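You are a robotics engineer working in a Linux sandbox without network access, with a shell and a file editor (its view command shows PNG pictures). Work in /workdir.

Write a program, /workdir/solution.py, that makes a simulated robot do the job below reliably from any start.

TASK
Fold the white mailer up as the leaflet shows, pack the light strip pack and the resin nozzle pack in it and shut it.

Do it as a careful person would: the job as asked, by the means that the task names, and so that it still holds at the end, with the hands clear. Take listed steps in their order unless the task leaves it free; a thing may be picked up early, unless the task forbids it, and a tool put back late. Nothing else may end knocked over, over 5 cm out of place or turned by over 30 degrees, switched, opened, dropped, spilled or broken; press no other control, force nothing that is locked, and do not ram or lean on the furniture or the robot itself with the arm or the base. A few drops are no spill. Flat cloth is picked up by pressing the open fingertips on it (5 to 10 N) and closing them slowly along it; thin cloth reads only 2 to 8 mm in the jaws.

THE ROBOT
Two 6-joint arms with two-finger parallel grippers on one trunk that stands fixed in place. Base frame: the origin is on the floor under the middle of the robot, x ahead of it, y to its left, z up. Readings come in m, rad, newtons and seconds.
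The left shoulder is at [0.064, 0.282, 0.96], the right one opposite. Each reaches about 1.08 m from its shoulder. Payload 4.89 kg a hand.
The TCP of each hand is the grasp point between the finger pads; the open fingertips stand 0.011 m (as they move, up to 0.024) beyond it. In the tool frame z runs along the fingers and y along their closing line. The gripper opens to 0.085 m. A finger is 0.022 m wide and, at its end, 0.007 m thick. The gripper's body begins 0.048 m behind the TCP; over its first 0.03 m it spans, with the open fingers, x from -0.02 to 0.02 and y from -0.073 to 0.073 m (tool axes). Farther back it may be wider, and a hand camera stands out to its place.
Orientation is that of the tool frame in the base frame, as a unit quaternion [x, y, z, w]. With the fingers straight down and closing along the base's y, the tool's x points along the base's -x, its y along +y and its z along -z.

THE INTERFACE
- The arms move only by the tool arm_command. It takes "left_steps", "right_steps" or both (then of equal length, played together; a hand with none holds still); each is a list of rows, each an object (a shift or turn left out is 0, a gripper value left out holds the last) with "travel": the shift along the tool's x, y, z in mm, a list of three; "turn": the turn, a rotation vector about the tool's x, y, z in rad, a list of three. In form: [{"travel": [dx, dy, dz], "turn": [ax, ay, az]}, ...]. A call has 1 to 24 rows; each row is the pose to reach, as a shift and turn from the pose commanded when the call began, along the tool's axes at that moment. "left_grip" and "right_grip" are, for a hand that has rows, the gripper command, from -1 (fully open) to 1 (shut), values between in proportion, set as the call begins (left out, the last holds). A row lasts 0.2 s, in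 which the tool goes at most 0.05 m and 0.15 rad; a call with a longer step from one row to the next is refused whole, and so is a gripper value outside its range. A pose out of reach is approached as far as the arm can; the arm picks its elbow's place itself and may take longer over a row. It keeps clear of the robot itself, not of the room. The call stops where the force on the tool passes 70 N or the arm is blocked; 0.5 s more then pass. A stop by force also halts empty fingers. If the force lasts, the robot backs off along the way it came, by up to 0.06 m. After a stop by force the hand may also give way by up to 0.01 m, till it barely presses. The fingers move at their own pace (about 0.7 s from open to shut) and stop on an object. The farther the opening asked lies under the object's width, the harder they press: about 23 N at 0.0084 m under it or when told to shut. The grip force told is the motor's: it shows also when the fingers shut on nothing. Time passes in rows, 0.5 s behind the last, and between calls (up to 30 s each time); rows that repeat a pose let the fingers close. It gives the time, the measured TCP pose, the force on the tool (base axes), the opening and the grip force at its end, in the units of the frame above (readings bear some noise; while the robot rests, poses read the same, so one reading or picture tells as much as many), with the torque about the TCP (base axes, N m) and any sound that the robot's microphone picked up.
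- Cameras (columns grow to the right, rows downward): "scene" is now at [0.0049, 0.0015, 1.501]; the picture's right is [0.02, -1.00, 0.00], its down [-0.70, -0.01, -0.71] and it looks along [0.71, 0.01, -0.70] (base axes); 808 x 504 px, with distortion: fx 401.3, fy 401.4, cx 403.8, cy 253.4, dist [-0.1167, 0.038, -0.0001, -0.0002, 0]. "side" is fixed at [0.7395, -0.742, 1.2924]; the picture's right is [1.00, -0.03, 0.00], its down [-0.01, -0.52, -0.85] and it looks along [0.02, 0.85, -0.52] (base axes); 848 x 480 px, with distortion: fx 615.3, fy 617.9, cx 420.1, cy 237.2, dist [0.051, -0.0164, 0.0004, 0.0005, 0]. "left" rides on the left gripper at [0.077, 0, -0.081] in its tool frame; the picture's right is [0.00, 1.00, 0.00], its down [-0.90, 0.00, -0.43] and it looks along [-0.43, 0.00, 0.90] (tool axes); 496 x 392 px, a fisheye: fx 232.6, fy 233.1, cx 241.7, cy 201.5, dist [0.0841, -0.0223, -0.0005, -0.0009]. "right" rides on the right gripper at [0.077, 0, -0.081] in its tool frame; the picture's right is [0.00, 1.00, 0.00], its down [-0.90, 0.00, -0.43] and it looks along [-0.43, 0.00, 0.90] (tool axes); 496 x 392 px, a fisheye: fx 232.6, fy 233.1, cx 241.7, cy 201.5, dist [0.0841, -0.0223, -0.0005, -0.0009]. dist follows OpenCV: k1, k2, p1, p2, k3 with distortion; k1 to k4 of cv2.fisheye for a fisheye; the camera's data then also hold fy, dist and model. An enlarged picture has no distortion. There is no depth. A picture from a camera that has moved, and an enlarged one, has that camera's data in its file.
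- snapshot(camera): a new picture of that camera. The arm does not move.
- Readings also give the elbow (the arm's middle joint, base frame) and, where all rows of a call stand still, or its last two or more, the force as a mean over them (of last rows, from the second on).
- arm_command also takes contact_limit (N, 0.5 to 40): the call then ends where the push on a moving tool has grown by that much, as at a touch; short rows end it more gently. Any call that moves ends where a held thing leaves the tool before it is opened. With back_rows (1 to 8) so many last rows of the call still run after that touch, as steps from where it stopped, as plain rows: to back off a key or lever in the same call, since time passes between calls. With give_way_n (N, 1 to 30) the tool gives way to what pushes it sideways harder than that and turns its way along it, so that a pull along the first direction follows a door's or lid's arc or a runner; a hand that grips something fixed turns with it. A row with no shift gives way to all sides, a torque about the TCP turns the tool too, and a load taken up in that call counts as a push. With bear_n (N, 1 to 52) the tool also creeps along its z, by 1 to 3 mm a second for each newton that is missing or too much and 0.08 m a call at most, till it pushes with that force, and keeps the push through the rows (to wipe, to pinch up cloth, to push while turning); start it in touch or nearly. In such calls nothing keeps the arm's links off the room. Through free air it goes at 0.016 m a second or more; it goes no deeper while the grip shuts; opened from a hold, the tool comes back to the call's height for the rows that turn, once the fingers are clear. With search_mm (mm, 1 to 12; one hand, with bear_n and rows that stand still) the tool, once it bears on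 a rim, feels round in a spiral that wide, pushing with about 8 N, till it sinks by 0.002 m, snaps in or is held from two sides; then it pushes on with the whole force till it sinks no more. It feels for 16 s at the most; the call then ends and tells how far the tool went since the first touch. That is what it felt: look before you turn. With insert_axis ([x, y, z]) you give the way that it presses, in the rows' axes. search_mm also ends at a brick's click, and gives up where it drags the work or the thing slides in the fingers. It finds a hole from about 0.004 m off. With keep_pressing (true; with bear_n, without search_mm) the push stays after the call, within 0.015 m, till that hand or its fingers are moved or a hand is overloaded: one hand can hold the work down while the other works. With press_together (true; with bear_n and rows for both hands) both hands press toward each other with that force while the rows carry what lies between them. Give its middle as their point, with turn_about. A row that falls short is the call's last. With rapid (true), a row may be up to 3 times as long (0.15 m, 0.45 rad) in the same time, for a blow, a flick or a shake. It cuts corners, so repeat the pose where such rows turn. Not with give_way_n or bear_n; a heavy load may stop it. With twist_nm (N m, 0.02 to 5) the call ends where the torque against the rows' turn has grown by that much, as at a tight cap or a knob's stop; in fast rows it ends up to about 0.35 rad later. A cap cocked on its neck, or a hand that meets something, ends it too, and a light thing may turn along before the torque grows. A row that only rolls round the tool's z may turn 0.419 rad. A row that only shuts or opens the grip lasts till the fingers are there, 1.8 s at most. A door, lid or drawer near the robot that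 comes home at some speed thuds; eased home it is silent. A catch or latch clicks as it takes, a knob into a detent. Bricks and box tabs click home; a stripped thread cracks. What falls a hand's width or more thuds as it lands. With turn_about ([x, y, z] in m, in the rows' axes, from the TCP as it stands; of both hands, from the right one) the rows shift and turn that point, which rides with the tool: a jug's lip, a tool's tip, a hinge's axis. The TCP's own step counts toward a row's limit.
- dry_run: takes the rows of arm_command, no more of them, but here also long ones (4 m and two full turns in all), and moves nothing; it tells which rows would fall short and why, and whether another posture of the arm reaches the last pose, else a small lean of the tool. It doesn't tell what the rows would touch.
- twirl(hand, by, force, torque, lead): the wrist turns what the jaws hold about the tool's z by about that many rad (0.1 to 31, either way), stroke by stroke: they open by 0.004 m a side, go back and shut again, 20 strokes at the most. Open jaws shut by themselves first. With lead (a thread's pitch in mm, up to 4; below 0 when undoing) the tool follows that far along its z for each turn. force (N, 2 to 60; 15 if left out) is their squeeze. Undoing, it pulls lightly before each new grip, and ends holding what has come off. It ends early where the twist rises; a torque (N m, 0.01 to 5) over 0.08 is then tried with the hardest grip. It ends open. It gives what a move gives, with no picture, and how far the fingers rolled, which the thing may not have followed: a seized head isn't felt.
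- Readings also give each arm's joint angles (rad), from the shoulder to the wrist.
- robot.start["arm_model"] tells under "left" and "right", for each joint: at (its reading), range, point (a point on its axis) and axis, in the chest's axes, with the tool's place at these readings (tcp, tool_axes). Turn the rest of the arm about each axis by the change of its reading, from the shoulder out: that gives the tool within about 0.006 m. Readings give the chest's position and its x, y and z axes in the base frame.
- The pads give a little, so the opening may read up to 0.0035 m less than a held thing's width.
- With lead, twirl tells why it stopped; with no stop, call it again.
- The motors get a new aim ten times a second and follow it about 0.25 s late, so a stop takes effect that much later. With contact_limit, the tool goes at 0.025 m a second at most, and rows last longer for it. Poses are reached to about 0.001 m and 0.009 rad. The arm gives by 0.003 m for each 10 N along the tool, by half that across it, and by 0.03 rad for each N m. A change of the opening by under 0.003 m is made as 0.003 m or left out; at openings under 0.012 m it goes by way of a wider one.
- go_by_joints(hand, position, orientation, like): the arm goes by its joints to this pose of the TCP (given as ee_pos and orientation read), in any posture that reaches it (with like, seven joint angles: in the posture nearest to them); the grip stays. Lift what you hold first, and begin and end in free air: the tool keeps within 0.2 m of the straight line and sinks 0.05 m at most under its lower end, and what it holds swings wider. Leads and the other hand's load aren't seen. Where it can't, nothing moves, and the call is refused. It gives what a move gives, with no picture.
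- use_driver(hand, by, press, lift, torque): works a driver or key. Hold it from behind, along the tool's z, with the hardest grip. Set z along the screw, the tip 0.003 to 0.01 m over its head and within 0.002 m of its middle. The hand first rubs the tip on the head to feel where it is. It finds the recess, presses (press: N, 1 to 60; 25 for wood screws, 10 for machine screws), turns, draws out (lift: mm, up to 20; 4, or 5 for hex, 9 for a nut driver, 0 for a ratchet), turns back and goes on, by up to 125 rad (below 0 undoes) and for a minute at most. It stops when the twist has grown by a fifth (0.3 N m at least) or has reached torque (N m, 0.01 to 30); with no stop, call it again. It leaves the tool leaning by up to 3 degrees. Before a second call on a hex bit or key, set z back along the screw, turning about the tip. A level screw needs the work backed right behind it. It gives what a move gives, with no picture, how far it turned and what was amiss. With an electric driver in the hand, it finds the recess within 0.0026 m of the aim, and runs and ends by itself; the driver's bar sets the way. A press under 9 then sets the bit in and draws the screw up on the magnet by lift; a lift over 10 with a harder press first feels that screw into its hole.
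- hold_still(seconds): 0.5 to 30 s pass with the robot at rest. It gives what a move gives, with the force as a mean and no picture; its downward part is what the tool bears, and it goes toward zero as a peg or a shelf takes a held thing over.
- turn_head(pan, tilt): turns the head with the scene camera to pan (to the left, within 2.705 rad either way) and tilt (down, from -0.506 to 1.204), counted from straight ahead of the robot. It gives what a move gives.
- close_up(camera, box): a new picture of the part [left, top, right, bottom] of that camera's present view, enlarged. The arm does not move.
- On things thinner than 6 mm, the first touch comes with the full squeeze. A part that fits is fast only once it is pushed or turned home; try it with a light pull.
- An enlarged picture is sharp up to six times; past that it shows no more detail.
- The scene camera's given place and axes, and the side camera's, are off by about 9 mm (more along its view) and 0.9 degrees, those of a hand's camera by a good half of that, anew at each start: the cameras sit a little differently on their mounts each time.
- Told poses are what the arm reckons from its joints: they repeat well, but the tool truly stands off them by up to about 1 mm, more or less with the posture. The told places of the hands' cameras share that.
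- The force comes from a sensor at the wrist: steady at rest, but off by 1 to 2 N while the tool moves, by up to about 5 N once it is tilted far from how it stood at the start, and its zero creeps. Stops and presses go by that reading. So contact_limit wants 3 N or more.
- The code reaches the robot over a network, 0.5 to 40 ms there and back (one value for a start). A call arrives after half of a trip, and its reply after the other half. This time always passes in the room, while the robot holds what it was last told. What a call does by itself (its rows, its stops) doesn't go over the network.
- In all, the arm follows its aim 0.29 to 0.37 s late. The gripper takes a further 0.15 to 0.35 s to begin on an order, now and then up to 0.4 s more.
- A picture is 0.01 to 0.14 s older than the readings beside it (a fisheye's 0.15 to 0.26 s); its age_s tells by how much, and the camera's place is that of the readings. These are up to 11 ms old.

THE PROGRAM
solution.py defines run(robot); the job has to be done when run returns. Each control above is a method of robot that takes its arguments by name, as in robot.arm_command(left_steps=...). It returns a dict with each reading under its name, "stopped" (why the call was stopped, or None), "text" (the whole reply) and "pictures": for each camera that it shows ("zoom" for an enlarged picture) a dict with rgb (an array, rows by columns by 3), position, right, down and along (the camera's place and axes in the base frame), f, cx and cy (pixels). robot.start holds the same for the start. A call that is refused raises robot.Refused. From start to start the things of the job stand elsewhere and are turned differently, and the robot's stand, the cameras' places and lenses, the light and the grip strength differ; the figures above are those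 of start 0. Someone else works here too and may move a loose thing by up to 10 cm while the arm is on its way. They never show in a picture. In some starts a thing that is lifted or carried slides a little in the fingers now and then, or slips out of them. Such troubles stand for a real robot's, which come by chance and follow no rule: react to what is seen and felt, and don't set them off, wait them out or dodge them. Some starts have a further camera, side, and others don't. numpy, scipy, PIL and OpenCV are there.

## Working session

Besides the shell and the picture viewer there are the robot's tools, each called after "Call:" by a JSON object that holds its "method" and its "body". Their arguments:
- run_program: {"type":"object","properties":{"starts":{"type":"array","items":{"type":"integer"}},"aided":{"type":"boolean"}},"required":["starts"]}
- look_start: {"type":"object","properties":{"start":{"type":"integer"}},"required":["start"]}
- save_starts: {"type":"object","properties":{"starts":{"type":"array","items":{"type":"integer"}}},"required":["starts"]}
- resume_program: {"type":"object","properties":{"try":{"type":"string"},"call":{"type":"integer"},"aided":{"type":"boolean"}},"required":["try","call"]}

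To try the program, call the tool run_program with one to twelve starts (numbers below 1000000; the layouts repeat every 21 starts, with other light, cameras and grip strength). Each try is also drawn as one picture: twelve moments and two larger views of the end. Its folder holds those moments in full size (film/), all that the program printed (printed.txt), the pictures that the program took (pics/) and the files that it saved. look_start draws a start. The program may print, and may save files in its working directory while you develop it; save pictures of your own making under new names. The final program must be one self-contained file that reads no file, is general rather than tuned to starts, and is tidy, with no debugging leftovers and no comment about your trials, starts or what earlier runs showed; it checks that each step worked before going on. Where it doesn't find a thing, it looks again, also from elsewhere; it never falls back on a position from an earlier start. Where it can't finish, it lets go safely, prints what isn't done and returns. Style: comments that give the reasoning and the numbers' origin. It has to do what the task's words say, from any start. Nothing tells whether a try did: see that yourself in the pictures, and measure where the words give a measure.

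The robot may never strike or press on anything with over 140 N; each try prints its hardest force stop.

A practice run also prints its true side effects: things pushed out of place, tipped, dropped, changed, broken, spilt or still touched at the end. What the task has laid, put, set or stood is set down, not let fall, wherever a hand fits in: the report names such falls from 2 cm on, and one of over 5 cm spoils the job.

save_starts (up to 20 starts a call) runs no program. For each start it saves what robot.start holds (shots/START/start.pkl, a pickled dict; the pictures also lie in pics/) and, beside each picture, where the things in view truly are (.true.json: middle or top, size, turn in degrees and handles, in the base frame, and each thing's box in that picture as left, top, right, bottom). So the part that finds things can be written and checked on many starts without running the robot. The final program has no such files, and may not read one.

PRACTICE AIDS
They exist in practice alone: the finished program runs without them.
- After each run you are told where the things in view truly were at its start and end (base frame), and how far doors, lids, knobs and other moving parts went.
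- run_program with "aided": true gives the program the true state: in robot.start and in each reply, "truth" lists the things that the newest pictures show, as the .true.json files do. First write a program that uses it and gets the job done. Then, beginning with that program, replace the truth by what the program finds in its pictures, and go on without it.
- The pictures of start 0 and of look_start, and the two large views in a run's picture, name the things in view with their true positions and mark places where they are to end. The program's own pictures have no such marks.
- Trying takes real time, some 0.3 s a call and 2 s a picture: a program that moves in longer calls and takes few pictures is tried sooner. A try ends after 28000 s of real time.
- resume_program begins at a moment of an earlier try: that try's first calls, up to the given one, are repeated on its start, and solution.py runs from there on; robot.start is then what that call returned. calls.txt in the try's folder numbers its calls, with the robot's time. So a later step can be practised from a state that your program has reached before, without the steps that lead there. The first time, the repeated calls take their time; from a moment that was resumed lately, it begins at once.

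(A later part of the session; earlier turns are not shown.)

View /tmp/end119.png

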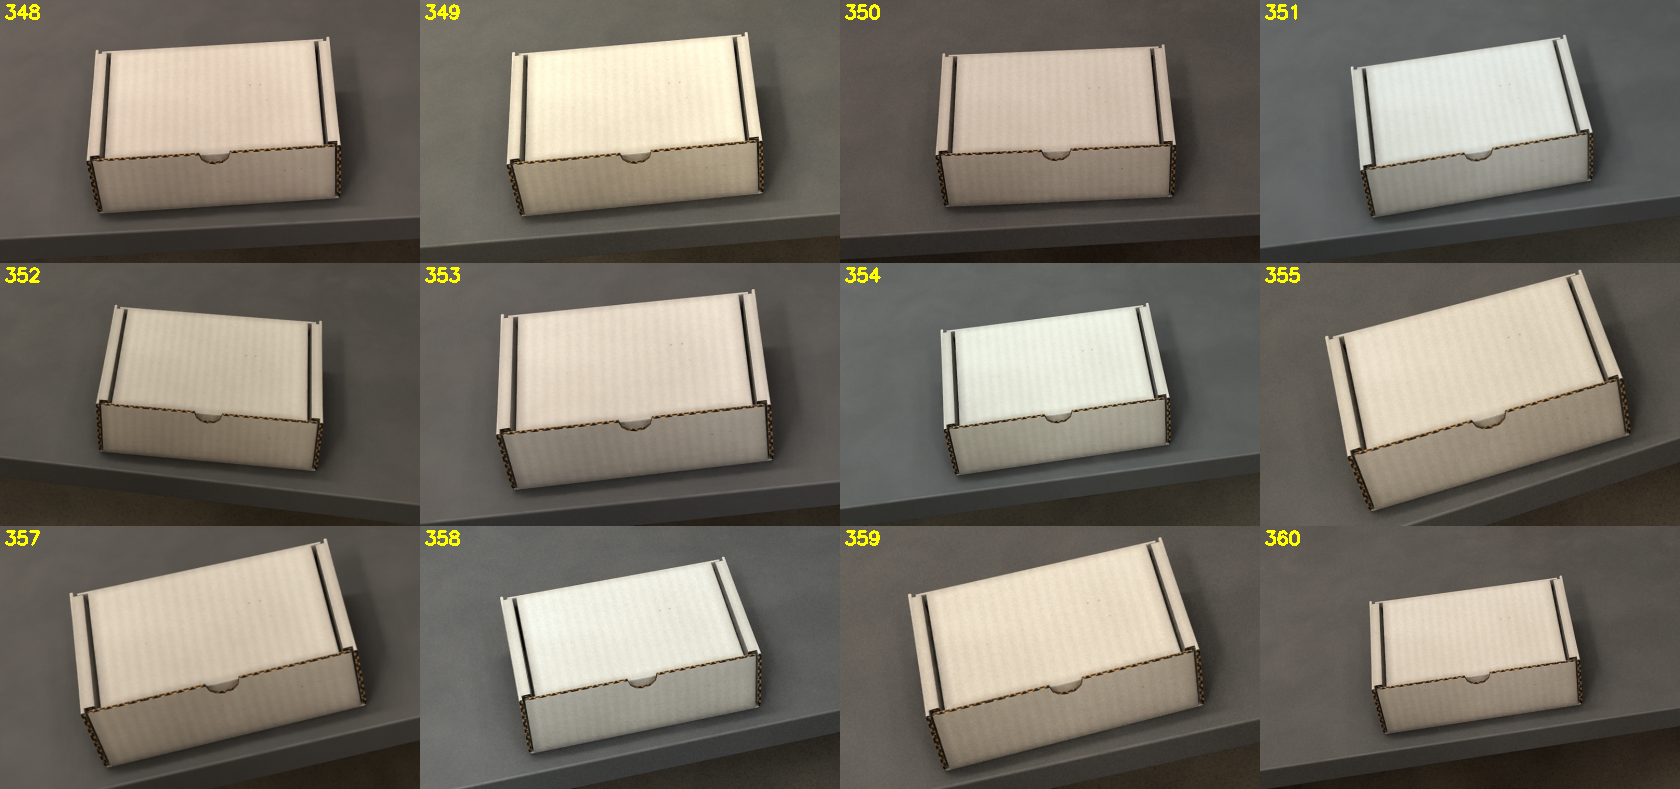

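View /workdir/runs/119_start354/film.png

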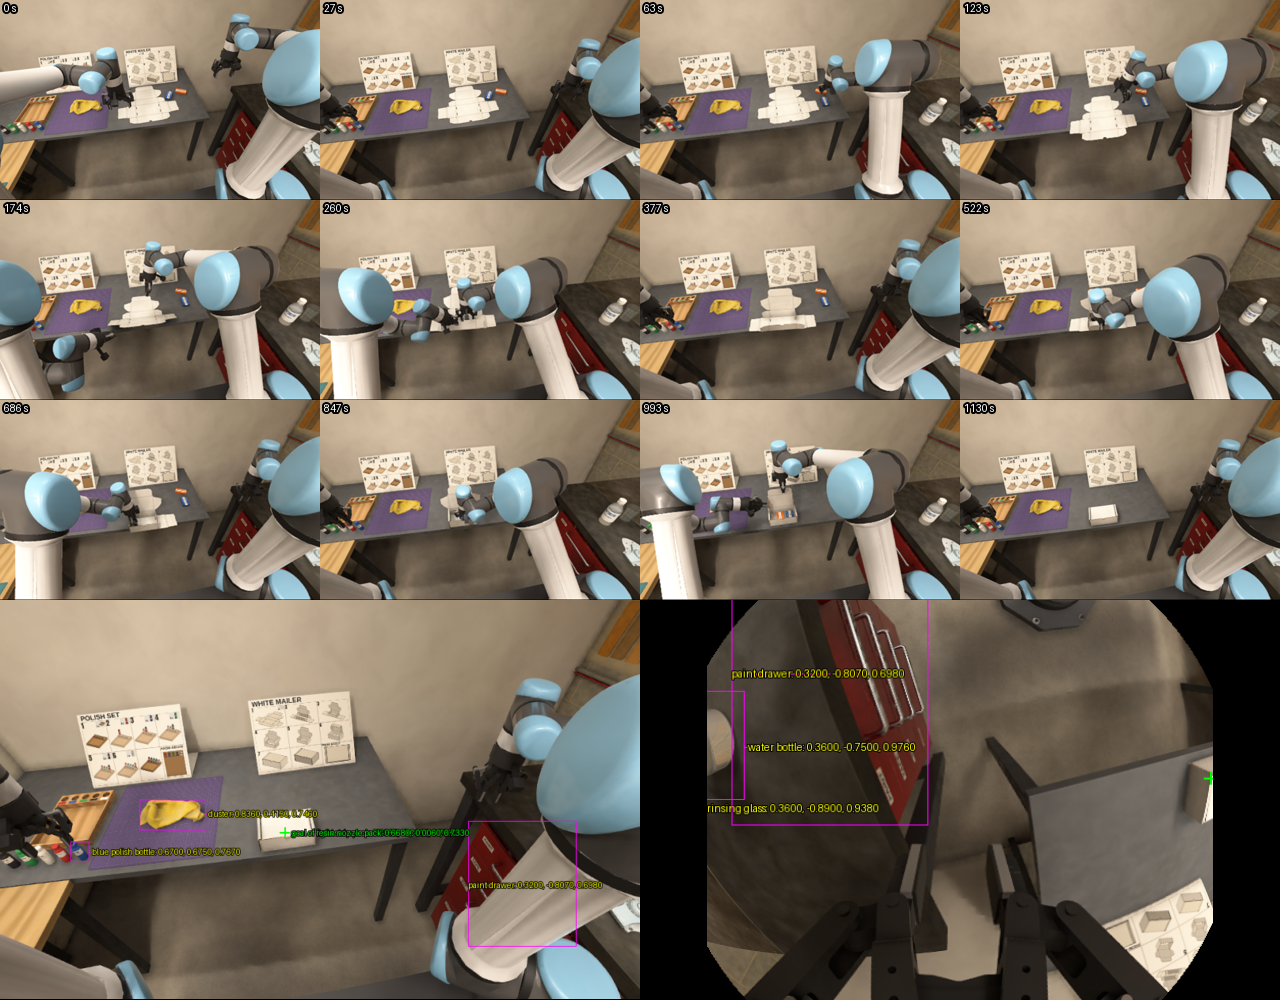

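```bash
cd /workdir; cmp solution.py /tmp/sol119.py && echo same
```

```text
same
```

Call:
{"method": "run_program", "body": {"starts": [361,362,363,364,365,366,367,368,377]}}

```text
start 361: the program ran to its end; ended at 1098 s after 473 calls; force stops 0; side effects: none; picture: runs/120_start361/film.png
truly, at the start (base frame, m): white mailer middle [0.755, -0.038, 0.731], turned -114.0 degrees; light strip pack middle [0.83, -0.29, 0.738], turned -50.0 degrees; white mailer inside top [0.759, -0.039, 0.733], turned -114.0 degrees; resin nozzle pack middle [0.96, -0.273, 0.738], turned 54.0 degrees; white mailer left front ear middle [0.726, 0.095, 0.731], turned to -0.0 degrees (shut 90.0, open 0.0); white mailer front wall middle [0.68, -0.003, 0.731], turned to 0.0 degrees (shut 90.0, open 0.0); water bottle middle [0.36, -0.7, 0.976], turned 180.0 degrees; white mailer right inner wall middle [0.679, -0.204, 0.731], turned to 0.0 degrees (shut 90.0, open 0.0); white mailer right front ear middle [0.635, -0.103, 0.731], turned to -0.0 degrees (shut 90.0, open 0.0); white mailer left outer wall middle [0.804, 0.07, 0.731], turned to -0.0 degrees (shut 90.0, open 0.0); white mailer right wall top middle [0.693, -0.175, 0.731], turned to 0.0 degrees (shut 90.0, open 0.0); white mailer left wall top middle [0.818, 0.1, 0.731], turned to 0.0 degrees (shut 90.0, open 0.0); white mailer left inner wall middle [0.831, 0.129, 0.731], turned to 0.0 degrees (shut 90.0, open 0.0); white mailer right outer wall middle [0.706, -0.145, 0.731], turned to -0.0 degrees (shut 90.0, open 0.0); white mailer right back ear middle [0.785, -0.171, 0.731], turned to 0.0 degrees (shut 90.0, open 0.0)
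truly, at the end (base frame, m): white mailer middle [0.663, 0.044, 0.731], turned -88.0 degrees; light strip pack middle [0.668, -0.002, 0.741], turned 1.0 degrees; white mailer inside top [0.667, 0.044, 0.733], turned -88.0 degrees; resin nozzle pack middle [0.664, 0.064, 0.741], turned 2.0 degrees; water bottle middle [0.36, -0.7, 0.976], turned 180.0 degrees; rinsing glass middle [0.36, -0.84, 0.938], turned 180.0 degrees; blue polish bottle middle [0.67, 0.725, 0.767], turned -90.0 degrees; white paint jar middle [0.48, -0.71, 0.69], turned -105.0 degrees; blue paint jar cap middle [0.38, -0.73, 0.707], turned -105.0 degrees; paint drawer middle [0.32, -0.757, 0.698], slid to 0.0 (shut 0.0, open 0.33); duster middle [0.836, 0.465, 0.746], its own corners [[0.791, 0.57, 0.733], [0.886, 0.509, 0.733], [0.779, 0.371, 0.733], [0.861, 0.462, 0.747]], 27% lying open
truly, parts that move: white mailer left front ear turns from 90 (shut) to 0 (open) degrees: -0 at the start, -14.4 to 149.4 on the way, 89.5 at the end; white mailer front wall turns from 90 (shut) to 0 (open) degrees: 0 at the start, 0 to 141.8 on the way, 89.4 at the end; white mailer right inner wall turns from 90 (shut) to 0 (open) degrees: 0 at the start, 0 to 100.4 on the way, 88.2 at the end; white mailer right front ear turns from 90 (shut) to 0 (open) degrees: -0 at the start, -14.4 to 146.2 on the way, 89.5 at the end; white mailer left outer wall turns from 90 (shut) to 0 (open) degrees: -0 at the start, -0 to 92.3 on the way, 89.5 at the end; white mailer right wall top turns from 90 (shut) to 0 (open) degrees: 0 at the start, -0.1 to 99.5 on the way, 91.1 at the end; white mailer left wall top turns from 90 (shut) to 0 (open) degrees: 0 at the start, -0.3 to 89.1 on the way, 87.6 at the end; white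 mailer left inner wall turns from 90 (shut) to 0 (open) degrees: 0 at the start, 0 to 119.2 on the way, 91.7 at the end
The mailer is folded, packed and shut.

start 362: the program ran to its end; ended at 1063 s after 468 calls; force stops 0; side effects: none; picture: runs/120_start362/film.png
truly, at the start (base frame, m): white mailer middle [0.755, 0.022, 0.731], turned -101.0 degrees; light strip pack middle [0.656, -0.266, 0.738], turned 21.0 degrees; white mailer inside top [0.759, 0.021, 0.733], turned -101.0 degrees; resin nozzle pack middle [0.849, -0.306, 0.738], turned -70.0 degrees; white mailer left front ear middle [0.694, 0.143, 0.731], turned to -0.0 degrees (shut 90.0, open 0.0); white mailer left inner wall middle [0.788, 0.202, 0.731], turned to 0.0 degrees (shut 90.0, open 0.0); white mailer left wall top middle [0.782, 0.17, 0.731], turned to 0.0 degrees (shut 90.0, open 0.0); white mailer left outer wall middle [0.776, 0.138, 0.731], turned to -0.0 degrees (shut 90.0, open 0.0); white mailer front wall middle [0.673, 0.037, 0.731], turned to 0.0 degrees (shut 90.0, open 0.0); white mailer right inner wall middle [0.722, -0.158, 0.731], turned to 0.0 degrees (shut 90.0, open 0.0); white mailer left back ear middle [0.856, 0.114, 0.731], turned to 0.0 degrees (shut 90.0, open 0.0); white mailer right wall top middle [0.727, -0.127, 0.731], turned to 0.0 degrees (shut 90.0, open 0.0); white mailer right front ear middle [0.654, -0.07, 0.731], turned to -0.0 degrees (shut 90.0, open 0.0); white mailer right outer wall middle [0.733, -0.094, 0.731], turned to -0.0 degrees (shut 90.0, open 0.0); white mailer back wall middle [0.837, 0.006, 0.731], turned to -0.0 degrees (shut 90.0, open 0.0); duster middle [0.836, 0.465, 0.746], its own corners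 [[0.791, 0.57, 0.733], [0.886, 0.509, 0.733], [0.779, 0.371, 0.733], [0.861, 0.462, 0.747]], 27% lying open
truly, at the end (base frame, m): white mailer middle [0.664, 0.045, 0.731], turned -90.0 degrees; light strip pack middle [0.666, -0.001, 0.741], turned 0.0 degrees; white mailer inside top [0.668, 0.045, 0.733], turned -90.0 degrees; resin nozzle pack middle [0.662, 0.064, 0.741], turned 1.0 degrees; water bottle middle [0.36, -0.7, 0.976], turned 180.0 degrees; rinsing glass middle [0.36, -0.84, 0.938], turned 180.0 degrees; blue polish bottle middle [0.67, 0.725, 0.767], turned -90.0 degrees; white paint jar middle [0.48, -0.71, 0.69], turned -105.0 degrees; paint drawer middle [0.32, -0.757, 0.698], slid to 0.0 (shut 0.0, open 0.33); duster middle [0.836, 0.465, 0.746], its own corners [[0.791, 0.57, 0.733], [0.886, 0.509, 0.733], [0.779, 0.371, 0.733], [0.861, 0.462, 0.747]], 27% lying open
truly, parts that move: white mailer left front ear turns from 90 (shut) to 0 (open) degrees: -0 at the start, -18.8 to 148 on the way, 89.5 at the end; white mailer left inner wall turns from 90 (shut) to 0 (open) degrees: 0 at the start, 0 to 114.5 on the way, 91.3 at the end; white mailer left wall top turns from 90 (shut) to 0 (open) degrees: 0 at the start, -0.3 to 89.3 on the way, 88 at the end; white mailer left outer wall turns from 90 (shut) to 0 (open) degrees: -0 at the start, -0 to 91.8 on the way, 89.5 at the end; white mailer front wall turns from 90 (shut) to 0 (open) degrees: 0 at the start, 0 to 143.1 on the way, 89.4 at the end; white mailer right inner wall turns from 90 (shut) to 0 (open) degrees: 0 at the start, 0 to 109.5 on the way, 88.9 at the end; white mailer left back ear turns from 90 (shut) to 0 (open) degrees: 0 at the start, -16.2 to 147.9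 on the way, 89.5 at the end; white mailer right wall top turns from 90 (shut) to 0 (open) degrees: 0 at the start, -0.1 to 99.4 on the way, 90.4 at the end
The mailer is folded, packed and shut.

start 363: the program ran to its end; ended at 1108 s after 480 calls; force stops 1, the hardest at 70 N; side effects: none; picture: runs/120_start363/film.png
truly, at the start (base frame, m): white mailer middle [0.749, -0.057, 0.731], turned -85.0 degrees; light strip pack middle [0.735, -0.317, 0.738], turned -42.0 degrees; white mailer inside top [0.753, -0.057, 0.733], turned -85.0 degrees; resin nozzle pack middle [0.893, -0.248, 0.738], turned -79.0 degrees; white mailer left front ear middle [0.657, 0.044, 0.731], turned to -0.0 degrees (shut 90.0, open 0.0); white mailer left wall top middle [0.735, 0.093, 0.731], turned to 0.0 degrees (shut 90.0, open 0.0); white mailer left inner wall middle [0.732, 0.125, 0.731], turned to 0.0 degrees (shut 90.0, open 0.0); white mailer left outer wall middle [0.738, 0.061, 0.731], turned to -0.0 degrees (shut 90.0, open 0.0); white mailer front wall middle [0.666, -0.065, 0.731], turned to 0.0 degrees (shut 90.0, open 0.0); white mailer left back ear middle [0.82, 0.059, 0.731], turned to 0.0 degrees (shut 90.0, open 0.0); white mailer right front ear middle [0.677, -0.173, 0.731], turned to -0.0 degrees (shut 90.0, open 0.0); white mailer right inner wall middle [0.766, -0.239, 0.731], turned to 0.0 degrees (shut 90.0, open 0.0); white mailer right wall top middle [0.763, -0.207, 0.731], turned to 0.0 degrees (shut 90.0, open 0.0); white mailer back wall middle [0.832, -0.049, 0.731], turned to -0.0 degrees (shut 90.0, open 0.0); white mailer right outer wall middle [0.76, -0.174, 0.731], turned to -0.0 degrees (shut 90.0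, open 0.0); white mailer left lid wing middle [0.905, 0.057, 0.731], turned to 0.0 degrees (shut 90.0, open 0.0)
truly, at the end (base frame, m): white mailer middle [0.667, 0.045, 0.731], turned -89.0 degrees; light strip pack middle [0.668, -0.001, 0.741], turned 0.0 degrees; white mailer inside top [0.671, 0.045, 0.733], turned -89.0 degrees; resin nozzle pack middle [0.67, 0.065, 0.741], turned -179.0 degrees; water bottle middle [0.36, -0.7, 0.976], turned 180.0 degrees; rinsing glass middle [0.36, -0.84, 0.938], turned 180.0 degrees; blue polish bottle middle [0.67, 0.725, 0.767], turned -90.0 degrees; white paint jar middle [0.48, -0.71, 0.69], turned -105.0 degrees; paint drawer middle [0.32, -0.757, 0.698], slid to 0.0 (shut 0.0, open 0.33); duster middle [0.836, 0.465, 0.746], its own corners [[0.791, 0.57, 0.733], [0.886, 0.509, 0.733], [0.779, 0.371, 0.733], [0.861, 0.462, 0.747]], 27% lying open
truly, parts that move: white mailer left front ear turns from 90 (shut) to 0 (open) degrees: -0 at the start, -21.4 to 148.2 on the way, 89.5 at the end; white mailer left wall top turns from 90 (shut) to 0 (open) degrees: 0 at the start, -0.2 to 87.8 on the way, 86.3 at the end; white mailer left inner wall turns from 90 (shut) to 0 (open) degrees: 0 at the start, 0 to 118.5 on the way, 93 at the end; white mailer left outer wall turns from 90 (shut) to 0 (open) degrees: -0 at the start, -0 to 92 on the way, 89.5 at the end; white mailer front wall turns from 90 (shut) to 0 (open) degrees: 0 at the start, 0 to 144 on the way, 89.4 at the end; white mailer left back ear turns from 90 (shut) to 0 (open) degrees: 0 at the start, -15.9 to 147.8 on the way, 89.5 at the end; white mailer right front ear turns from 90 (shut) to 0 (open) degrees: -0 at the start, -21.4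 to 144.8 on the way, 89.5 at the end; white mailer right inner wall turns from 90 (shut) to 0 (open) degrees: 0 at the start, 0 to 108.9 on the way, 89.1 at the end
While trying to fold the front and back walls: a hand was stopped (stopped in row 7 (right hand): the force on the tool passed its limit at 70 N (the readings are from after the stop); the commanded pose is now the measured one).
The mailer is folded, packed and shut.

start 364: the program ran to its end; ended at 1181 s after 513 calls; force stops 0; side effects: none; picture: runs/120_start364/film.png
truly, at the start (base frame, m): white mailer middle [0.8, -0.012, 0.731], turned 42.0 degrees; light strip pack middle [0.811, -0.276, 0.738], turned 71.0 degrees; white mailer inside top [0.798, -0.009, 0.733], turned 42.0 degrees; resin nozzle pack middle [0.986, -0.298, 0.738], turned 64.0 degrees; white mailer tuck flap middle [0.637, 0.169, 0.731], turned to -0.0 degrees (shut 90.0, open 0.0); white mailer lid middle [0.689, 0.111, 0.731], turned to -0.0 degrees (shut 90.0, open 0.0); white mailer left lid wing middle [0.616, 0.045, 0.731], turned to 0.0 degrees (shut 90.0, open 0.0); white mailer right lid wing middle [0.762, 0.177, 0.731], turned to 0.0 degrees (shut 90.0, open 0.0); white mailer back wall middle [0.744, 0.05, 0.731], turned to -0.0 degrees (shut 90.0, open 0.0); white mailer left back ear middle [0.665, -0.024, 0.731], turned to 0.0 degrees (shut 90.0, open 0.0); white mailer right back ear middle [0.826, 0.122, 0.731], turned to 0.0 degrees (shut 90.0, open 0.0); white mailer left inner wall middle [0.664, -0.135, 0.731], turned to 0.0 degrees (shut 90.0, open 0.0); white mailer left front ear middle [0.775, -0.146, 0.731], turned to -0.0 degrees (shut 90.0, open 0.0); white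 mailer left wall top middle [0.688, -0.113, 0.731], turned to 0.0 degrees (shut 90.0, open 0.0); white mailer left outer wall middle [0.713, -0.091, 0.731], turned to -0.0 degrees (shut 90.0, open 0.0); white mailer right outer wall middle [0.888, 0.067, 0.731], turned to -0.0 degrees (shut 90.0, open 0.0)
truly, at the end (base frame, m): white mailer middle [0.663, 0.044, 0.731], turned -90.0 degrees; light strip pack middle [0.667, -0.003, 0.741], turned -1.0 degrees; white mailer inside top [0.667, 0.044, 0.733], turned -90.0 degrees; resin nozzle pack middle [0.664, 0.062, 0.741], turned 0.0 degrees; water bottle middle [0.36, -0.7, 0.976], turned -180.0 degrees; water bottle cap middle [0.36, -0.7, 1.051], turned 180.0 degrees; rinsing glass middle [0.36, -0.84, 0.938], turned -180.0 degrees; blue polish bottle middle [0.67, 0.725, 0.767], turned -90.0 degrees; white paint jar middle [0.48, -0.71, 0.69], turned -105.0 degrees; paint drawer middle [0.32, -0.757, 0.698], slid to 0.0 (shut 0.0, open 0.33); duster middle [0.836, 0.466, 0.746], its own corners [[0.791, 0.57, 0.733], [0.886, 0.51, 0.733], [0.779, 0.372, 0.733], [0.861, 0.462, 0.747]], 27% lying open
truly, parts that move: white mailer tuck flap turns from 90 (shut) to 0 (open) degrees: -0 at the start, -0 to 110.9 on the way, 88 at the end; white mailer lid turns from 90 (shut) to 0 (open) degrees: -0 at the start, -25.8 to 91.5 on the way, 91.5 at the end; white mailer left lid wing turns from 90 (shut) to 0 (open) degrees: 0 at the start, 0 to 154.6 on the way, 92.3 at the end; white mailer right lid wing turns from 90 (shut) to 0 (open) degrees: 0 at the start, 0 to 151.9 on the way, 90.6 at the end; white mailer back wall turns from 90 (shut) to 0 (open) degrees: -0 at the start, -0 to 143.2 on the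 way, 91 at the end; white mailer left back ear turns from 90 (shut) to 0 (open) degrees: 0 at the start, -14.7 to 148 on the way, 89.5 at the end; white mailer right back ear turns from 90 (shut) to 0 (open) degrees: 0 at the start, -14.7 to 144.4 on the way, 89.5 at the end; white mailer left inner wall turns from 90 (shut) to 0 (open) degrees: 0 at the start, 0 to 115.7 on the way, 93.2 at the end
The mailer is folded, packed and shut.

start 365: the program ran to its end; ended at 1167 s after 510 calls; force stops 0; side effects: none; picture: runs/120_start365/film.png
truly, at the start (base frame, m): white mailer middle [0.821, 0.107, 0.732], turned 67.0 degrees; light strip pack middle [0.869, -0.229, 0.738], turned 62.0 degrees; white mailer inside top [0.817, 0.109, 0.734], turned 67.0 degrees; resin nozzle pack middle [0.707, -0.334, 0.738], turned -102.0 degrees; white mailer tuck flap middle [0.596, 0.202, 0.733], turned to -0.0 degrees (shut 90.0, open 0.0); white mailer left inner wall middle [0.749, -0.061, 0.732], turned to 0.0 degrees (shut 90.0, open 0.0); white mailer lid middle [0.668, 0.172, 0.733], turned to 0.0 degrees (shut 90.0, open 0.0); white mailer left lid wing middle [0.629, 0.081, 0.732], turned to -0.0 degrees (shut 90.0, open 0.0); white mailer left wall top middle [0.762, -0.032, 0.732], turned to 0.0 degrees (shut 90.0, open 0.0); white mailer right lid wing middle [0.706, 0.263, 0.733], turned to 0.0 degrees (shut 90.0, open 0.0); white mailer left outer wall middle [0.775, -0.001, 0.732], turned to 0.2 degrees (shut 90.0, open 0.0); white mailer back wall middle [0.743, 0.14, 0.733], turned to 0.0 degrees (shut 90.0, open 0.0); white mailer left front ear middle [0.854, -0.025, 0.732], turned to 0.2 degrees (shut 90.0, open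 0.0); white mailer left back ear middle [0.703, 0.039, 0.732], turned to 0.0 degrees (shut 90.0, open 0.0); white mailer right back ear middle [0.787, 0.239, 0.733], turned to -0.0 degrees (shut 90.0, open 0.0)
truly, at the end (base frame, m): white mailer middle [0.666, 0.044, 0.731], turned -88.0 degrees; light strip pack middle [0.668, -0.001, 0.741], turned 2.0 degrees; white mailer inside top [0.67, 0.044, 0.733], turned -88.0 degrees; resin nozzle pack middle [0.667, 0.065, 0.741], turned -177.0 degrees; water bottle middle [0.36, -0.7, 0.976], turned 180.0 degrees; rinsing glass middle [0.36, -0.84, 0.938], turned 180.0 degrees; blue polish bottle middle [0.67, 0.725, 0.767], turned -90.0 degrees; white paint jar middle [0.48, -0.71, 0.69], turned -105.0 degrees; paint drawer middle [0.32, -0.757, 0.698], slid to 0.0 (shut 0.0, open 0.33); duster middle [0.836, 0.465, 0.746], its own corners [[0.791, 0.57, 0.733], [0.886, 0.509, 0.733], [0.779, 0.371, 0.733], [0.861, 0.462, 0.747]], 27% lying open
truly, parts that move: white mailer tuck flap turns from 90 (shut) to 0 (open) degrees: -0 at the start, -0 to 113.9 on the way, 88 at the end; white mailer left inner wall turns from 90 (shut) to 0 (open) degrees: 0 at the start, 0 to 115.8 on the way, 89.9 at the end; white mailer lid turns from 90 (shut) to 0 (open) degrees: 0 at the start, -26.6 to 91.5 on the way, 91.5 at the end; white mailer left lid wing turns from 90 (shut) to 0 (open) degrees: -0 at the start, -0 to 152.8 on the way, 90.9 at the end; white mailer left wall top turns from 90 (shut) to 0 (open) degrees: 0 at the start, -0.2 to 90.7 on the way, 89.4 at the end; white mailer right lid wing turns from 90 (shut) to 0 (open) degrees: 0 at the start, 0 to 155.6 on the way, 92.9 at the end; white mailer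 left outer wall turns from 90 (shut) to 0 (open) degrees: 0.2 at the start, 0 to 91 on the way, 89.5 at the end; white mailer back wall turns from 90 (shut) to 0 (open) degrees: 0 at the start, 0 to 143.4 on the way, 91 at the end
The mailer is folded, packed and shut.

start 366: the program ran to its end; ended at 57 s after 33 calls; force stops 0; side effects: none; picture: runs/120_start366/film.png
truly, at the start (base frame, m): white mailer middle [0.765, 0.146, 0.733], turned -25.0 degrees; light strip pack middle [0.693, -0.212, 0.738], turned -21.0 degrees; white mailer inside top [0.767, 0.149, 0.735], turned -25.0 degrees; resin nozzle pack middle [0.712, -0.092, 0.738], turned -15.0 degrees; white mailer left lid wing middle [0.746, 0.338, 0.738], turned to 0.1 degrees (shut 90.0, open 0.0); white mailer left back ear middle [0.702, 0.266, 0.735], turned to 0.0 degrees (shut 90.0, open 0.0); duster middle [0.822, 0.461, 0.75], its own corners [[0.791, 0.572, 0.733], [0.885, 0.507, 0.733], [0.776, 0.365, 0.733], [0.843, 0.452, 0.753]], 26% lying open; white mailer left inner wall middle [0.599, 0.223, 0.733], turned to -0.1 degrees (shut 90.0, open 0.0); white mailer lid middle [0.835, 0.296, 0.738], turned to 0.8 degrees (shut 90.0, open 0.0); white mailer left wall top middle [0.629, 0.21, 0.733], turned to -0.2 degrees (shut 90.0, open 0.0); white mailer tuck flap middle [0.868, 0.366, 0.741], turned to 0.1 degrees (shut 90.0, open 0.0); white mailer left outer wall middle [0.658, 0.196, 0.733], turned to -1.1 degrees (shut 90.0, open 0.0); white mailer back wall middle [0.801, 0.222, 0.734], turned to 1.1 degrees (shut 90.0, open 0.0); white mailer front wall middle [0.73, 0.071, 0.732], turned to 0.3 degrees (shut 90.0, open 0.0); white mailer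 left front ear middle [0.632, 0.118, 0.733], turned to -0.0 degrees (shut 90.0, open 0.0); white mailer right front ear middle [0.829, 0.025, 0.732], turned to 0.8 degrees (shut 90.0, open 0.0)
truly, at the end (base frame, m): white mailer middle [0.791, 0.142, 0.732], turned -37.0 degrees; light strip pack middle [0.693, -0.212, 0.738], turned -21.0 degrees; white mailer inside top [0.793, 0.145, 0.733], turned -37.0 degrees; resin nozzle pack middle [0.712, -0.092, 0.738], turned -15.0 degrees; water bottle middle [0.36, -0.7, 0.976], turned 180.0 degrees; rinsing glass middle [0.36, -0.84, 0.938], turned 180.0 degrees; blue polish bottle middle [0.67, 0.725, 0.767], turned -90.0 degrees; white paint jar middle [0.48, -0.71, 0.69], turned -105.0 degrees; paint drawer middle [0.32, -0.757, 0.698], slid to 0.0 (shut 0.0, open 0.33); white mailer left inner wall middle [0.644, 0.251, 0.734], turned to 0.3 degrees (shut 90.0, open 0.0); duster middle [0.84, 0.452, 0.747], its own corners [[0.796, 0.569, 0.733], [0.887, 0.505, 0.733], [0.846, 0.355, 0.733], [0.849, 0.448, 0.745]], 34% lying open; white mailer left wall top middle [0.67, 0.232, 0.733], turned to 0.3 degrees (shut 90.0, open 0.0)
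truly, parts that move: white mailer left lid wing turns from 90 (shut) to 0 (open) degrees: 0.1 at the start, 0.1 to 0.9 on the way, 0.9 at the end; white mailer left back ear turns from 90 (shut) to 0 (open) degrees: 0 at the start, 0 to 1.3 on the way, 1.3 at the end; white mailer left inner wall turns from 90 (shut) to 0 (open) degrees: -0.1 at the start, -0.1 to 0.3 on the way, 0.3 at the end; white mailer lid turns from 90 (shut) to 0 (open) degrees: 0.8 at the start, 0.8 to 1.8 on the way, 1.8 at the end; white mailer left wall top turns from 90 (shut) to 0 (open) degrees: -0.2 at the start, -0.2 to 0.3 on the way, 0.3 at the end; white mailer tuck flap turns from 90 (shut) to 0 (open) degrees: 0.1 at the start, 0.1 to 0.1 on the way, 0.1 at the end; white mailer left outer wall turns from 90 (shut) to 0 (open) degrees: -1.1 at the start, -1.1 to 1.3 on the way, 1.1 at the end; white mailer back wall turns from 90 (shut) to 0 (open) degrees: 1.1 at the start, 1.1 to 2.5 on the way, 2.2 at the end
While trying to lay the blank at the table's edge: the blank does not come out from under the duster: the mailer has been moved.
Not done: lay the blank at the table's edge; fold the front and back walls; fold the right back ear; fold the right front ear; fold the left back ear; fold the left front ear; fold and lock the left wall; fold and lock the right wall; pack the light strip pack; pack the resin nozzle pack; fold the lid's right wing; fold the lid's left wing; shut the lid

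start 367: the program ran to its end; ended at 1108 s after 481 calls; force stops 0; side effects: none; picture: runs/120_start367/film.png
truly, at the start (base frame, m): white mailer middle [0.736, 0.091, 0.731], turned -92.0 degrees; light strip pack middle [0.675, -0.221, 0.738], turned 55.0 degrees; white mailer inside top [0.74, 0.091, 0.733], turned -92.0 degrees; resin nozzle pack middle [0.89, -0.333, 0.738], turned 32.0 degrees; white mailer left front ear middle [0.658, 0.203, 0.731], turned to -0.0 degrees (shut 90.0, open 0.0); white mailer left wall top middle [0.742, 0.242, 0.733], turned to 0.0 degrees (shut 90.0, open 0.0); white mailer left outer wall middle [0.741, 0.209, 0.732], turned to 1.1 degrees (shut 90.0, open 0.0); white mailer left inner wall middle [0.743, 0.274, 0.733], turned to 0.0 degrees (shut 90.0, open 0.0); white mailer front wall middle [0.653, 0.094, 0.731], turned to -0.0 degrees (shut 90.0, open 0.0); white mailer left back ear middle [0.822, 0.196, 0.731], turned to 0.0 degrees (shut 90.0, open 0.0); white mailer back wall middle [0.82, 0.088, 0.731], turned to -0.0 degrees (shut 90.0, open 0.0); white mailer right front ear middle [0.65, -0.015, 0.732], turned to 0.0 degrees (shut 90.0, open 0.0); white mailer left lid wing middle [0.906, 0.183, 0.731], turned to 0.0 degrees (shut 90.0, open 0.0); white mailer right outer wall middle [0.732, -0.027, 0.732], turned to 0.1 degrees (shut 90.0, open 0.0); duster middle [0.836, 0.465, 0.746], its own corners [[0.791, 0.57, 0.733], [0.886, 0.509, 0.733], [0.779, 0.371, 0.733], [0.861, 0.462, 0.747]], 27% lying open; white mailer right inner wall middle [0.729, -0.092, 0.732], turned to 0.0 degrees (shut 90.0, open 0.0)
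truly, at the end (base frame, m): white mailer middle [0.666, 0.049, 0.731], turned -89.0 degrees; light strip pack middle [0.669, 0.003, 0.741], turned 1.0 degrees; white mailer inside top [0.67, 0.049, 0.733], turned -89.0 degrees; resin nozzle pack middle [0.664, 0.068, 0.741], turned 2.0 degrees; water bottle middle [0.36, -0.7, 0.976], turned 180.0 degrees; blue polish bottle middle [0.67, 0.725, 0.767], turned -90.0 degrees; rinsing glass middle [0.36, -0.84, 0.938], turned 180.0 degrees; white paint jar middle [0.48, -0.71, 0.69], turned -105.0 degrees; paint drawer middle [0.32, -0.757, 0.698], slid to 0.0 (shut 0.0, open 0.33); duster middle [0.836, 0.465, 0.746], its own corners [[0.791, 0.57, 0.733], [0.886, 0.509, 0.733], [0.779, 0.371, 0.733], [0.861, 0.462, 0.747]], 27% lying open
truly, parts that move: white mailer left front ear turns from 90 (shut) to 0 (open) degrees: -0 at the start, -17.2 to 145.8 on the way, 89.5 at the end; white mailer left wall top turns from 90 (shut) to 0 (open) degrees: 0 at the start, -0.2 to 88.6 on the way, 87.3 at the end; white mailer left outer wall turns from 90 (shut) to 0 (open) degrees: 1.1 at the start, -0 to 91.5 on the way, 89.5 at the end; white mailer left inner wall turns from 90 (shut) to 0 (open) degrees: 0 at the start, 0 to 116.4 on the way, 92 at the end; white mailer front wall turns from 90 (shut) to 0 (open) degrees: -0 at the start, -0 to 142.5 on the way, 89.4 at the end; white mailer left back ear turns from 90 (shut) to 0 (open) degrees: 0 at the start, -14.6 to 145.3 on the way, 89.5 at the end; white mailer back wall turns from 90 (shut) to 0 (open) degrees: -0 at the start, -0 to 143.1 on the way, 91 at the end; white mailer right front ear turns from 90 (shut) to 0 (open) degrees: 0 at the start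, -17.2 to 145.8 on the way, 89.5 at the end
The mailer is folded, packed and shut.

start 368: the program ran to its end; ended at 1184 s after 524 calls; force stops 0; side effects: none; picture: runs/120_start368/film.png
truly, at the start (base frame, m): white mailer middle [0.86, 0.031, 0.731], turned 114.0 degrees; light strip pack middle [0.78, -0.272, 0.738], turned 107.0 degrees; white mailer inside top [0.856, 0.03, 0.733], turned 114.0 degrees; resin nozzle pack middle [0.993, -0.312, 0.738], turned 27.0 degrees; white mailer right inner wall middle [0.784, 0.198, 0.731], turned to 0.0 degrees (shut 90.0, open 0.0); white mailer right wall top middle [0.797, 0.169, 0.731], turned to 0.0 degrees (shut 90.0, open 0.0); white mailer right back ear middle [0.74, 0.096, 0.731], turned to 0.0 degrees (shut 90.0, open 0.0); white mailer right outer wall middle [0.811, 0.139, 0.731], turned to -0.0 degrees (shut 90.0, open 0.0); white mailer right lid wing middle [0.668, 0.052, 0.731], turned to 0.0 degrees (shut 90.0, open 0.0); white mailer right front ear middle [0.89, 0.164, 0.731], turned to -0.0 degrees (shut 90.0, open 0.0); white mailer back wall middle [0.784, -0.003, 0.731], turned to -0.0 degrees (shut 90.0, open 0.0); white mailer lid middle [0.709, -0.037, 0.731], turned to -0.0 degrees (shut 90.0, open 0.0); white mailer left lid wing middle [0.749, -0.127, 0.731], turned to 0.0 degrees (shut 90.0, open 0.0); white mailer tuck flap middle [0.638, -0.07, 0.731], turned to -0.0 degrees (shut 90.0, open 0.0); duster middle [0.936, 0.465, 0.746], its own corners [[0.891, 0.57, 0.733], [0.986, 0.509, 0.733], [0.879, 0.371, 0.733], [0.961, 0.462, 0.747]], 27% lying open; white mailer left back ear middle [0.83, -0.102, 0.731], turned to 0.0 degrees (shut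 90.0, open 0.0)
truly, at the end (base frame, m): white mailer middle [0.762, 0.048, 0.731], turned -89.0 degrees; light strip pack middle [0.765, 0.001, 0.741], turned -178.0 degrees; white mailer inside top [0.766, 0.048, 0.733], turned -89.0 degrees; resin nozzle pack middle [0.765, 0.069, 0.741], turned 2.0 degrees; water bottle middle [0.46, -0.7, 0.976], turned 180.0 degrees; rinsing glass middle [0.46, -0.84, 0.938], turned 180.0 degrees; blue paint jar cap middle [0.48, -0.73, 0.707], turned -105.0 degrees; white paint jar cap middle [0.58, -0.71, 0.707], turned -105.0 degrees; yellow paint jar cap middle [0.38, -0.71, 0.707], turned -105.0 degrees; white paint jar middle [0.58, -0.71, 0.69], turned -105.0 degrees; paint drawer middle [0.42, -0.757, 0.698], slid to 0.0 (shut 0.0, open 0.33); hull grey paint jar cap middle [0.28, -0.73, 0.707], turned -105.0 degrees; blue polish bottle middle [0.77, 0.725, 0.767], turned -90.0 degrees
truly, parts that move: white mailer right inner wall turns from 90 (shut) to 0 (open) degrees: 0 at the start, 0 to 109.1 on the way, 88.4 at the end; white mailer right wall top turns from 90 (shut) to 0 (open) degrees: 0 at the start, -0.2 to 99.3 on the way, 90.9 at the end; white mailer right back ear turns from 90 (shut) to 0 (open) degrees: 0 at the start, -16.7 to 146.8 on the way, 89.5 at the end; white mailer right outer wall turns from 90 (shut) to 0 (open) degrees: -0 at the start, -0 to 90.4 on the way, 89.5 at the end; white mailer right lid wing turns from 90 (shut) to 0 (open) degrees: 0 at the start, 0 to 154 on the way, 91.9 at the end; white mailer right front ear turns from 90 (shut) to 0 (open) degrees: -0 at the start, -17.9 to 147.4 on the way, 89.5 at the end; white mailer back wall turns from 90 (shut) to 0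 (open) degrees: -0 at the start, -0 to 143.7 on the way, 91 at the end; white mailer lid turns from 90 (shut) to 0 (open) degrees: -0 at the start, -25.4 to 91.5 on the way, 91.5 at the end
The mailer is folded, packed and shut.

start 377: the program ran to its end; ended at 1525 s after 624 calls; force stops 0; side effects: none; picture: runs/120_start377/film.png
truly, at the start (base frame, m): white mailer middle [0.562, 0.62, 0.731], turned 3.0 degrees; light strip pack middle [0.7, 0.292, 0.738], turned -156.0 degrees; white mailer inside top [0.562, 0.624, 0.733], turned 3.0 degrees; resin nozzle pack middle [0.764, 0.414, 0.738], turned -177.0 degrees; white mailer left front ear middle [0.458, 0.532, 0.731], turned to -0.0 degrees (shut 90.0, open 0.0); white mailer left inner wall middle [0.38, 0.61, 0.731], turned to 0.0 degrees (shut 90.0, open 0.0); white mailer left wall top middle [0.412, 0.612, 0.731], turned to 0.0 degrees (shut 90.0, open 0.0); white mailer left outer wall middle [0.445, 0.614, 0.731], turned to -0.0 degrees (shut 90.0, open 0.0); white mailer front wall middle [0.567, 0.536, 0.731], turned to 0.0 degrees (shut 90.0, open 0.0); white mailer left back ear middle [0.45, 0.696, 0.731], turned to 0.0 degrees (shut 90.0, open 0.0); water bottle middle [0.75, -0.17, 0.976], turned -135.0 degrees; white mailer back wall middle [0.558, 0.703, 0.731], turned to -0.0 degrees (shut 90.0, open 0.0); white mailer left lid wing middle [0.456, 0.78, 0.731], turned to 0.0 degrees (shut 90.0, open 0.0); white mailer right front ear middle [0.675, 0.543, 0.731], turned to -0.0 degrees (shut 90.0, open 0.0); white mailer right outer wall middle [0.68, 0.625, 0.731], turned to -0.0 degrees (shut 90.0, open 0.0); white mailer lid middle [0.554, 0.785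, 0.731], turned to -0.0 degrees (shut 90.0, open 0.0)
truly, at the end (base frame, m): white mailer middle [0.646, 0.406, 0.731], turned -74.0 degrees; light strip pack middle [0.635, 0.451, 0.741], turned -164.0 degrees; white mailer inside top [0.65, 0.407, 0.733], turned -74.0 degrees; resin nozzle pack middle [0.654, 0.387, 0.741], turned -165.0 degrees; water bottle middle [0.75, -0.17, 0.976], turned -135.0 degrees; blue polish bottle middle [-0.039, 1.057, 0.767], turned -45.0 degrees; water bottle cap middle [0.75, -0.17, 1.051], turned -135.0 degrees; yellow paint jar middle [0.7, -0.233, 0.69], turned -60.0 degrees; rinsing glass middle [0.849, -0.269, 0.938], turned -135.0 degrees; duster middle [0.262, 0.991, 0.746], its own corners [[0.156, 1.033, 0.733], [0.266, 1.058, 0.733], [0.288, 0.884, 0.733], [0.282, 1.006, 0.747]], 27% lying open; paint drawer middle [0.761, -0.238, 0.698], slid to 0.0 (shut 0.0, open 0.33)
truly, parts that move: white mailer left front ear turns from 90 (shut) to 0 (open) degrees: -0 at the start, -17.2 to 145.9 on the way, 89.5 at the end; white mailer left inner wall turns from 90 (shut) to 0 (open) degrees: 0 at the start, 0 to 109.1 on the way, 88.1 at the end; white mailer left wall top turns from 90 (shut) to 0 (open) degrees: 0 at the start, -0.1 to 99.5 on the way, 91.2 at the end; white mailer left outer wall turns from 90 (shut) to 0 (open) degrees: -0 at the start, -0 to 90.4 on the way, 89.5 at the end; white mailer front wall turns from 90 (shut) to 0 (open) degrees: 0 at the start, 0 to 142.5 on the way, 89.4 at the end; white mailer left back ear turns from 90 (shut) to 0 (open) degrees: 0 at the start, -18.6 to 148.5 on the way, 89.5 at the end; white mailer back wall turns from 90 (shut) to 0 (open) degrees: -0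 at the start, -0 to 144.4 on the way, 91 at the end; white mailer left lid wing turns from 90 (shut) to 0 (open) degrees: 0 at the start, 0 to 153.8 on the way, 91.7 at the end
The mailer is folded, packed and shut.
```

```bash
cd /workdir; python3 - <<'E'
import glob,cv2,numpy as np,os
ims=[]
for d in sorted(glob.glob('runs/120_start*')):
    f=sorted(glob.glob(d+'/pics/*_zoom.png'))[-1]
    im=cv2.imread(f); im=cv2.resize(im,(520,int(im.shape[0]*520/im.shape[1])),interpolation=cv2.INTER_AREA)
    cv2.putText(im,d[-3:],(4,18),0,0.6,(0,255,255),2); ims.append(im)
h=max(i.shape[0] for i in ims); ims=[np.pad(i,((0,h-i.shape[0]),(0,0),(0,0))) for i in ims]
cv2.imwrite('/tmp/end120.png',np.vstack([np.hstack(ims[i:i+3]) for i in range(0,9,3)]))
E
ls runs/120_start366/pics; grep -n "def draw_from_under_duster" -A45 src/c_bench.py; ls -d runs/*_start9 runs/08[5-9]* runs/090*
```

```text
000_left.json
000_left.png
000_right.json
000_right.png
000_scene.json
000_scene.png
000_side.json
000_side.png
001_scene.json
001_scene.png
003_scene.json
003_scene.png
004_zoom.json
004_zoom.png
005_zoom.json
005_zoom.png
009_right.json
009_right.png
014_right.json
014_right.png
018_right.json
018_right.png
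021_zoom.json
021_zoom.png
022_scene.json
022_scene.png
023_zoom.json
023_zoom.png
027_zoom.json
027_zoom.png
032_zoom.json
032_zoom.png
033_scene.json
033_scene.png
034_zoom.json
034_zoom.png
452:    def draw_from_under_duster(self):
453-        """Draws the blank away 25 mm at a time. A duster that comes along is caught, and is not pulled any farther."""
454-        covered = self.under_duster()
455-        # Under 25 points (4 square cm) is a mere fringe, or the blur of a cloth that lies beside the card.
456-        while len(covered) > 25:
457-            start = np.r_[self.box.point(BLANK_MIDDLE), self.box.yaw]
458-            away = self.box.axes @ unit((BLANK_MIDDLE - covered.mean(0)) * (1, 1, 0))
459-            try:
460-                self.drag(np.linspace(start, start + np.r_[25 * away, 0], 3))
461-                self.survey()
462-            except Trouble as trouble:
463-                raise Impasse(f"the blank does not come out from under the duster: {trouble}") from trouble
464-            before, covered = covered, self.under_duster()
465-            if len(covered) > 0.8 * len(before):
466-                raise Impasse("the duster is caught on the blank")
467-
468-    # ---- handling the packs
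469-
470-    def find_pack(self, name):
471-        """The pack's frame, v along it. The head looks first, then the hand from above."""
472-        table, height = self.table, self.box.origin[2]
473-        for misfit, pack in find_packs(self.eyes.zoom(table.corners), name, self.eyes.greys["scene"], height):
474-            if misfit < 3 and table.inside(pack.origin) > -40:
475-                return pack
476-        places = [self.loose[name].origin] if name in self.loose else []
477-        for place in places + [table.point((table.front + ahead, table.right + 170, 0)) for ahead in (100, 280)]:
478-            self.travel(self.lead, self.over(self.lead, place, 180), 85, height=260)
479-            pack = self.pack_under_hand(name, height)
480-            if pack and table.inside(pack.origin) > -40:
481-                return pack
482-        raise Trouble(f"the {name} is not to be seen")
483-
484-    def pack_under_hand(self, name, height):
485-        side = self.lead
486-        self.go(side, still=1)
487-        camera = self.eyes.shot(HAND[side])
488-        # Near the pack, the fingers shine in its colour.
489-        for y in np.outer((1, -1), self.hands.opening(side) / 2 + np.array([-4, 14])):
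490-            paint_block(camera, camera.picture["rgb"], self.hands.pose(side), (-14, 14), y, (-20, 24), (0, 0, 0))
491-        found = find_packs(camera, name, self.eyes.greys[HAND[side]], height)
492-        self.pack_seen(camera, name, height, found)  #dev
493-        return found[0][1] if found and found[0][0] < 3 else None
494-
495-    def over_pack(self, pack, z):
496-        """The pose with the fingertips z above the pack's underside.
497-
runs/037_start9
runs/046_start9
runs/047_start9
runs/080_start9
runs/081_start9
runs/082_start9
runs/083_start9
runs/084_start9
runs/085_start17
runs/085_start20
runs/085_start41
runs/085_start62
runs/086_start30
runs/086_start51
runs/086_start72
runs/086_start9
runs/086_start9
runs/087_start9
runs/087_start9
runs/088_start9
runs/088_start9
runs/089_start9
runs/089_start9
runs/090_start9
runs/090_start9
```

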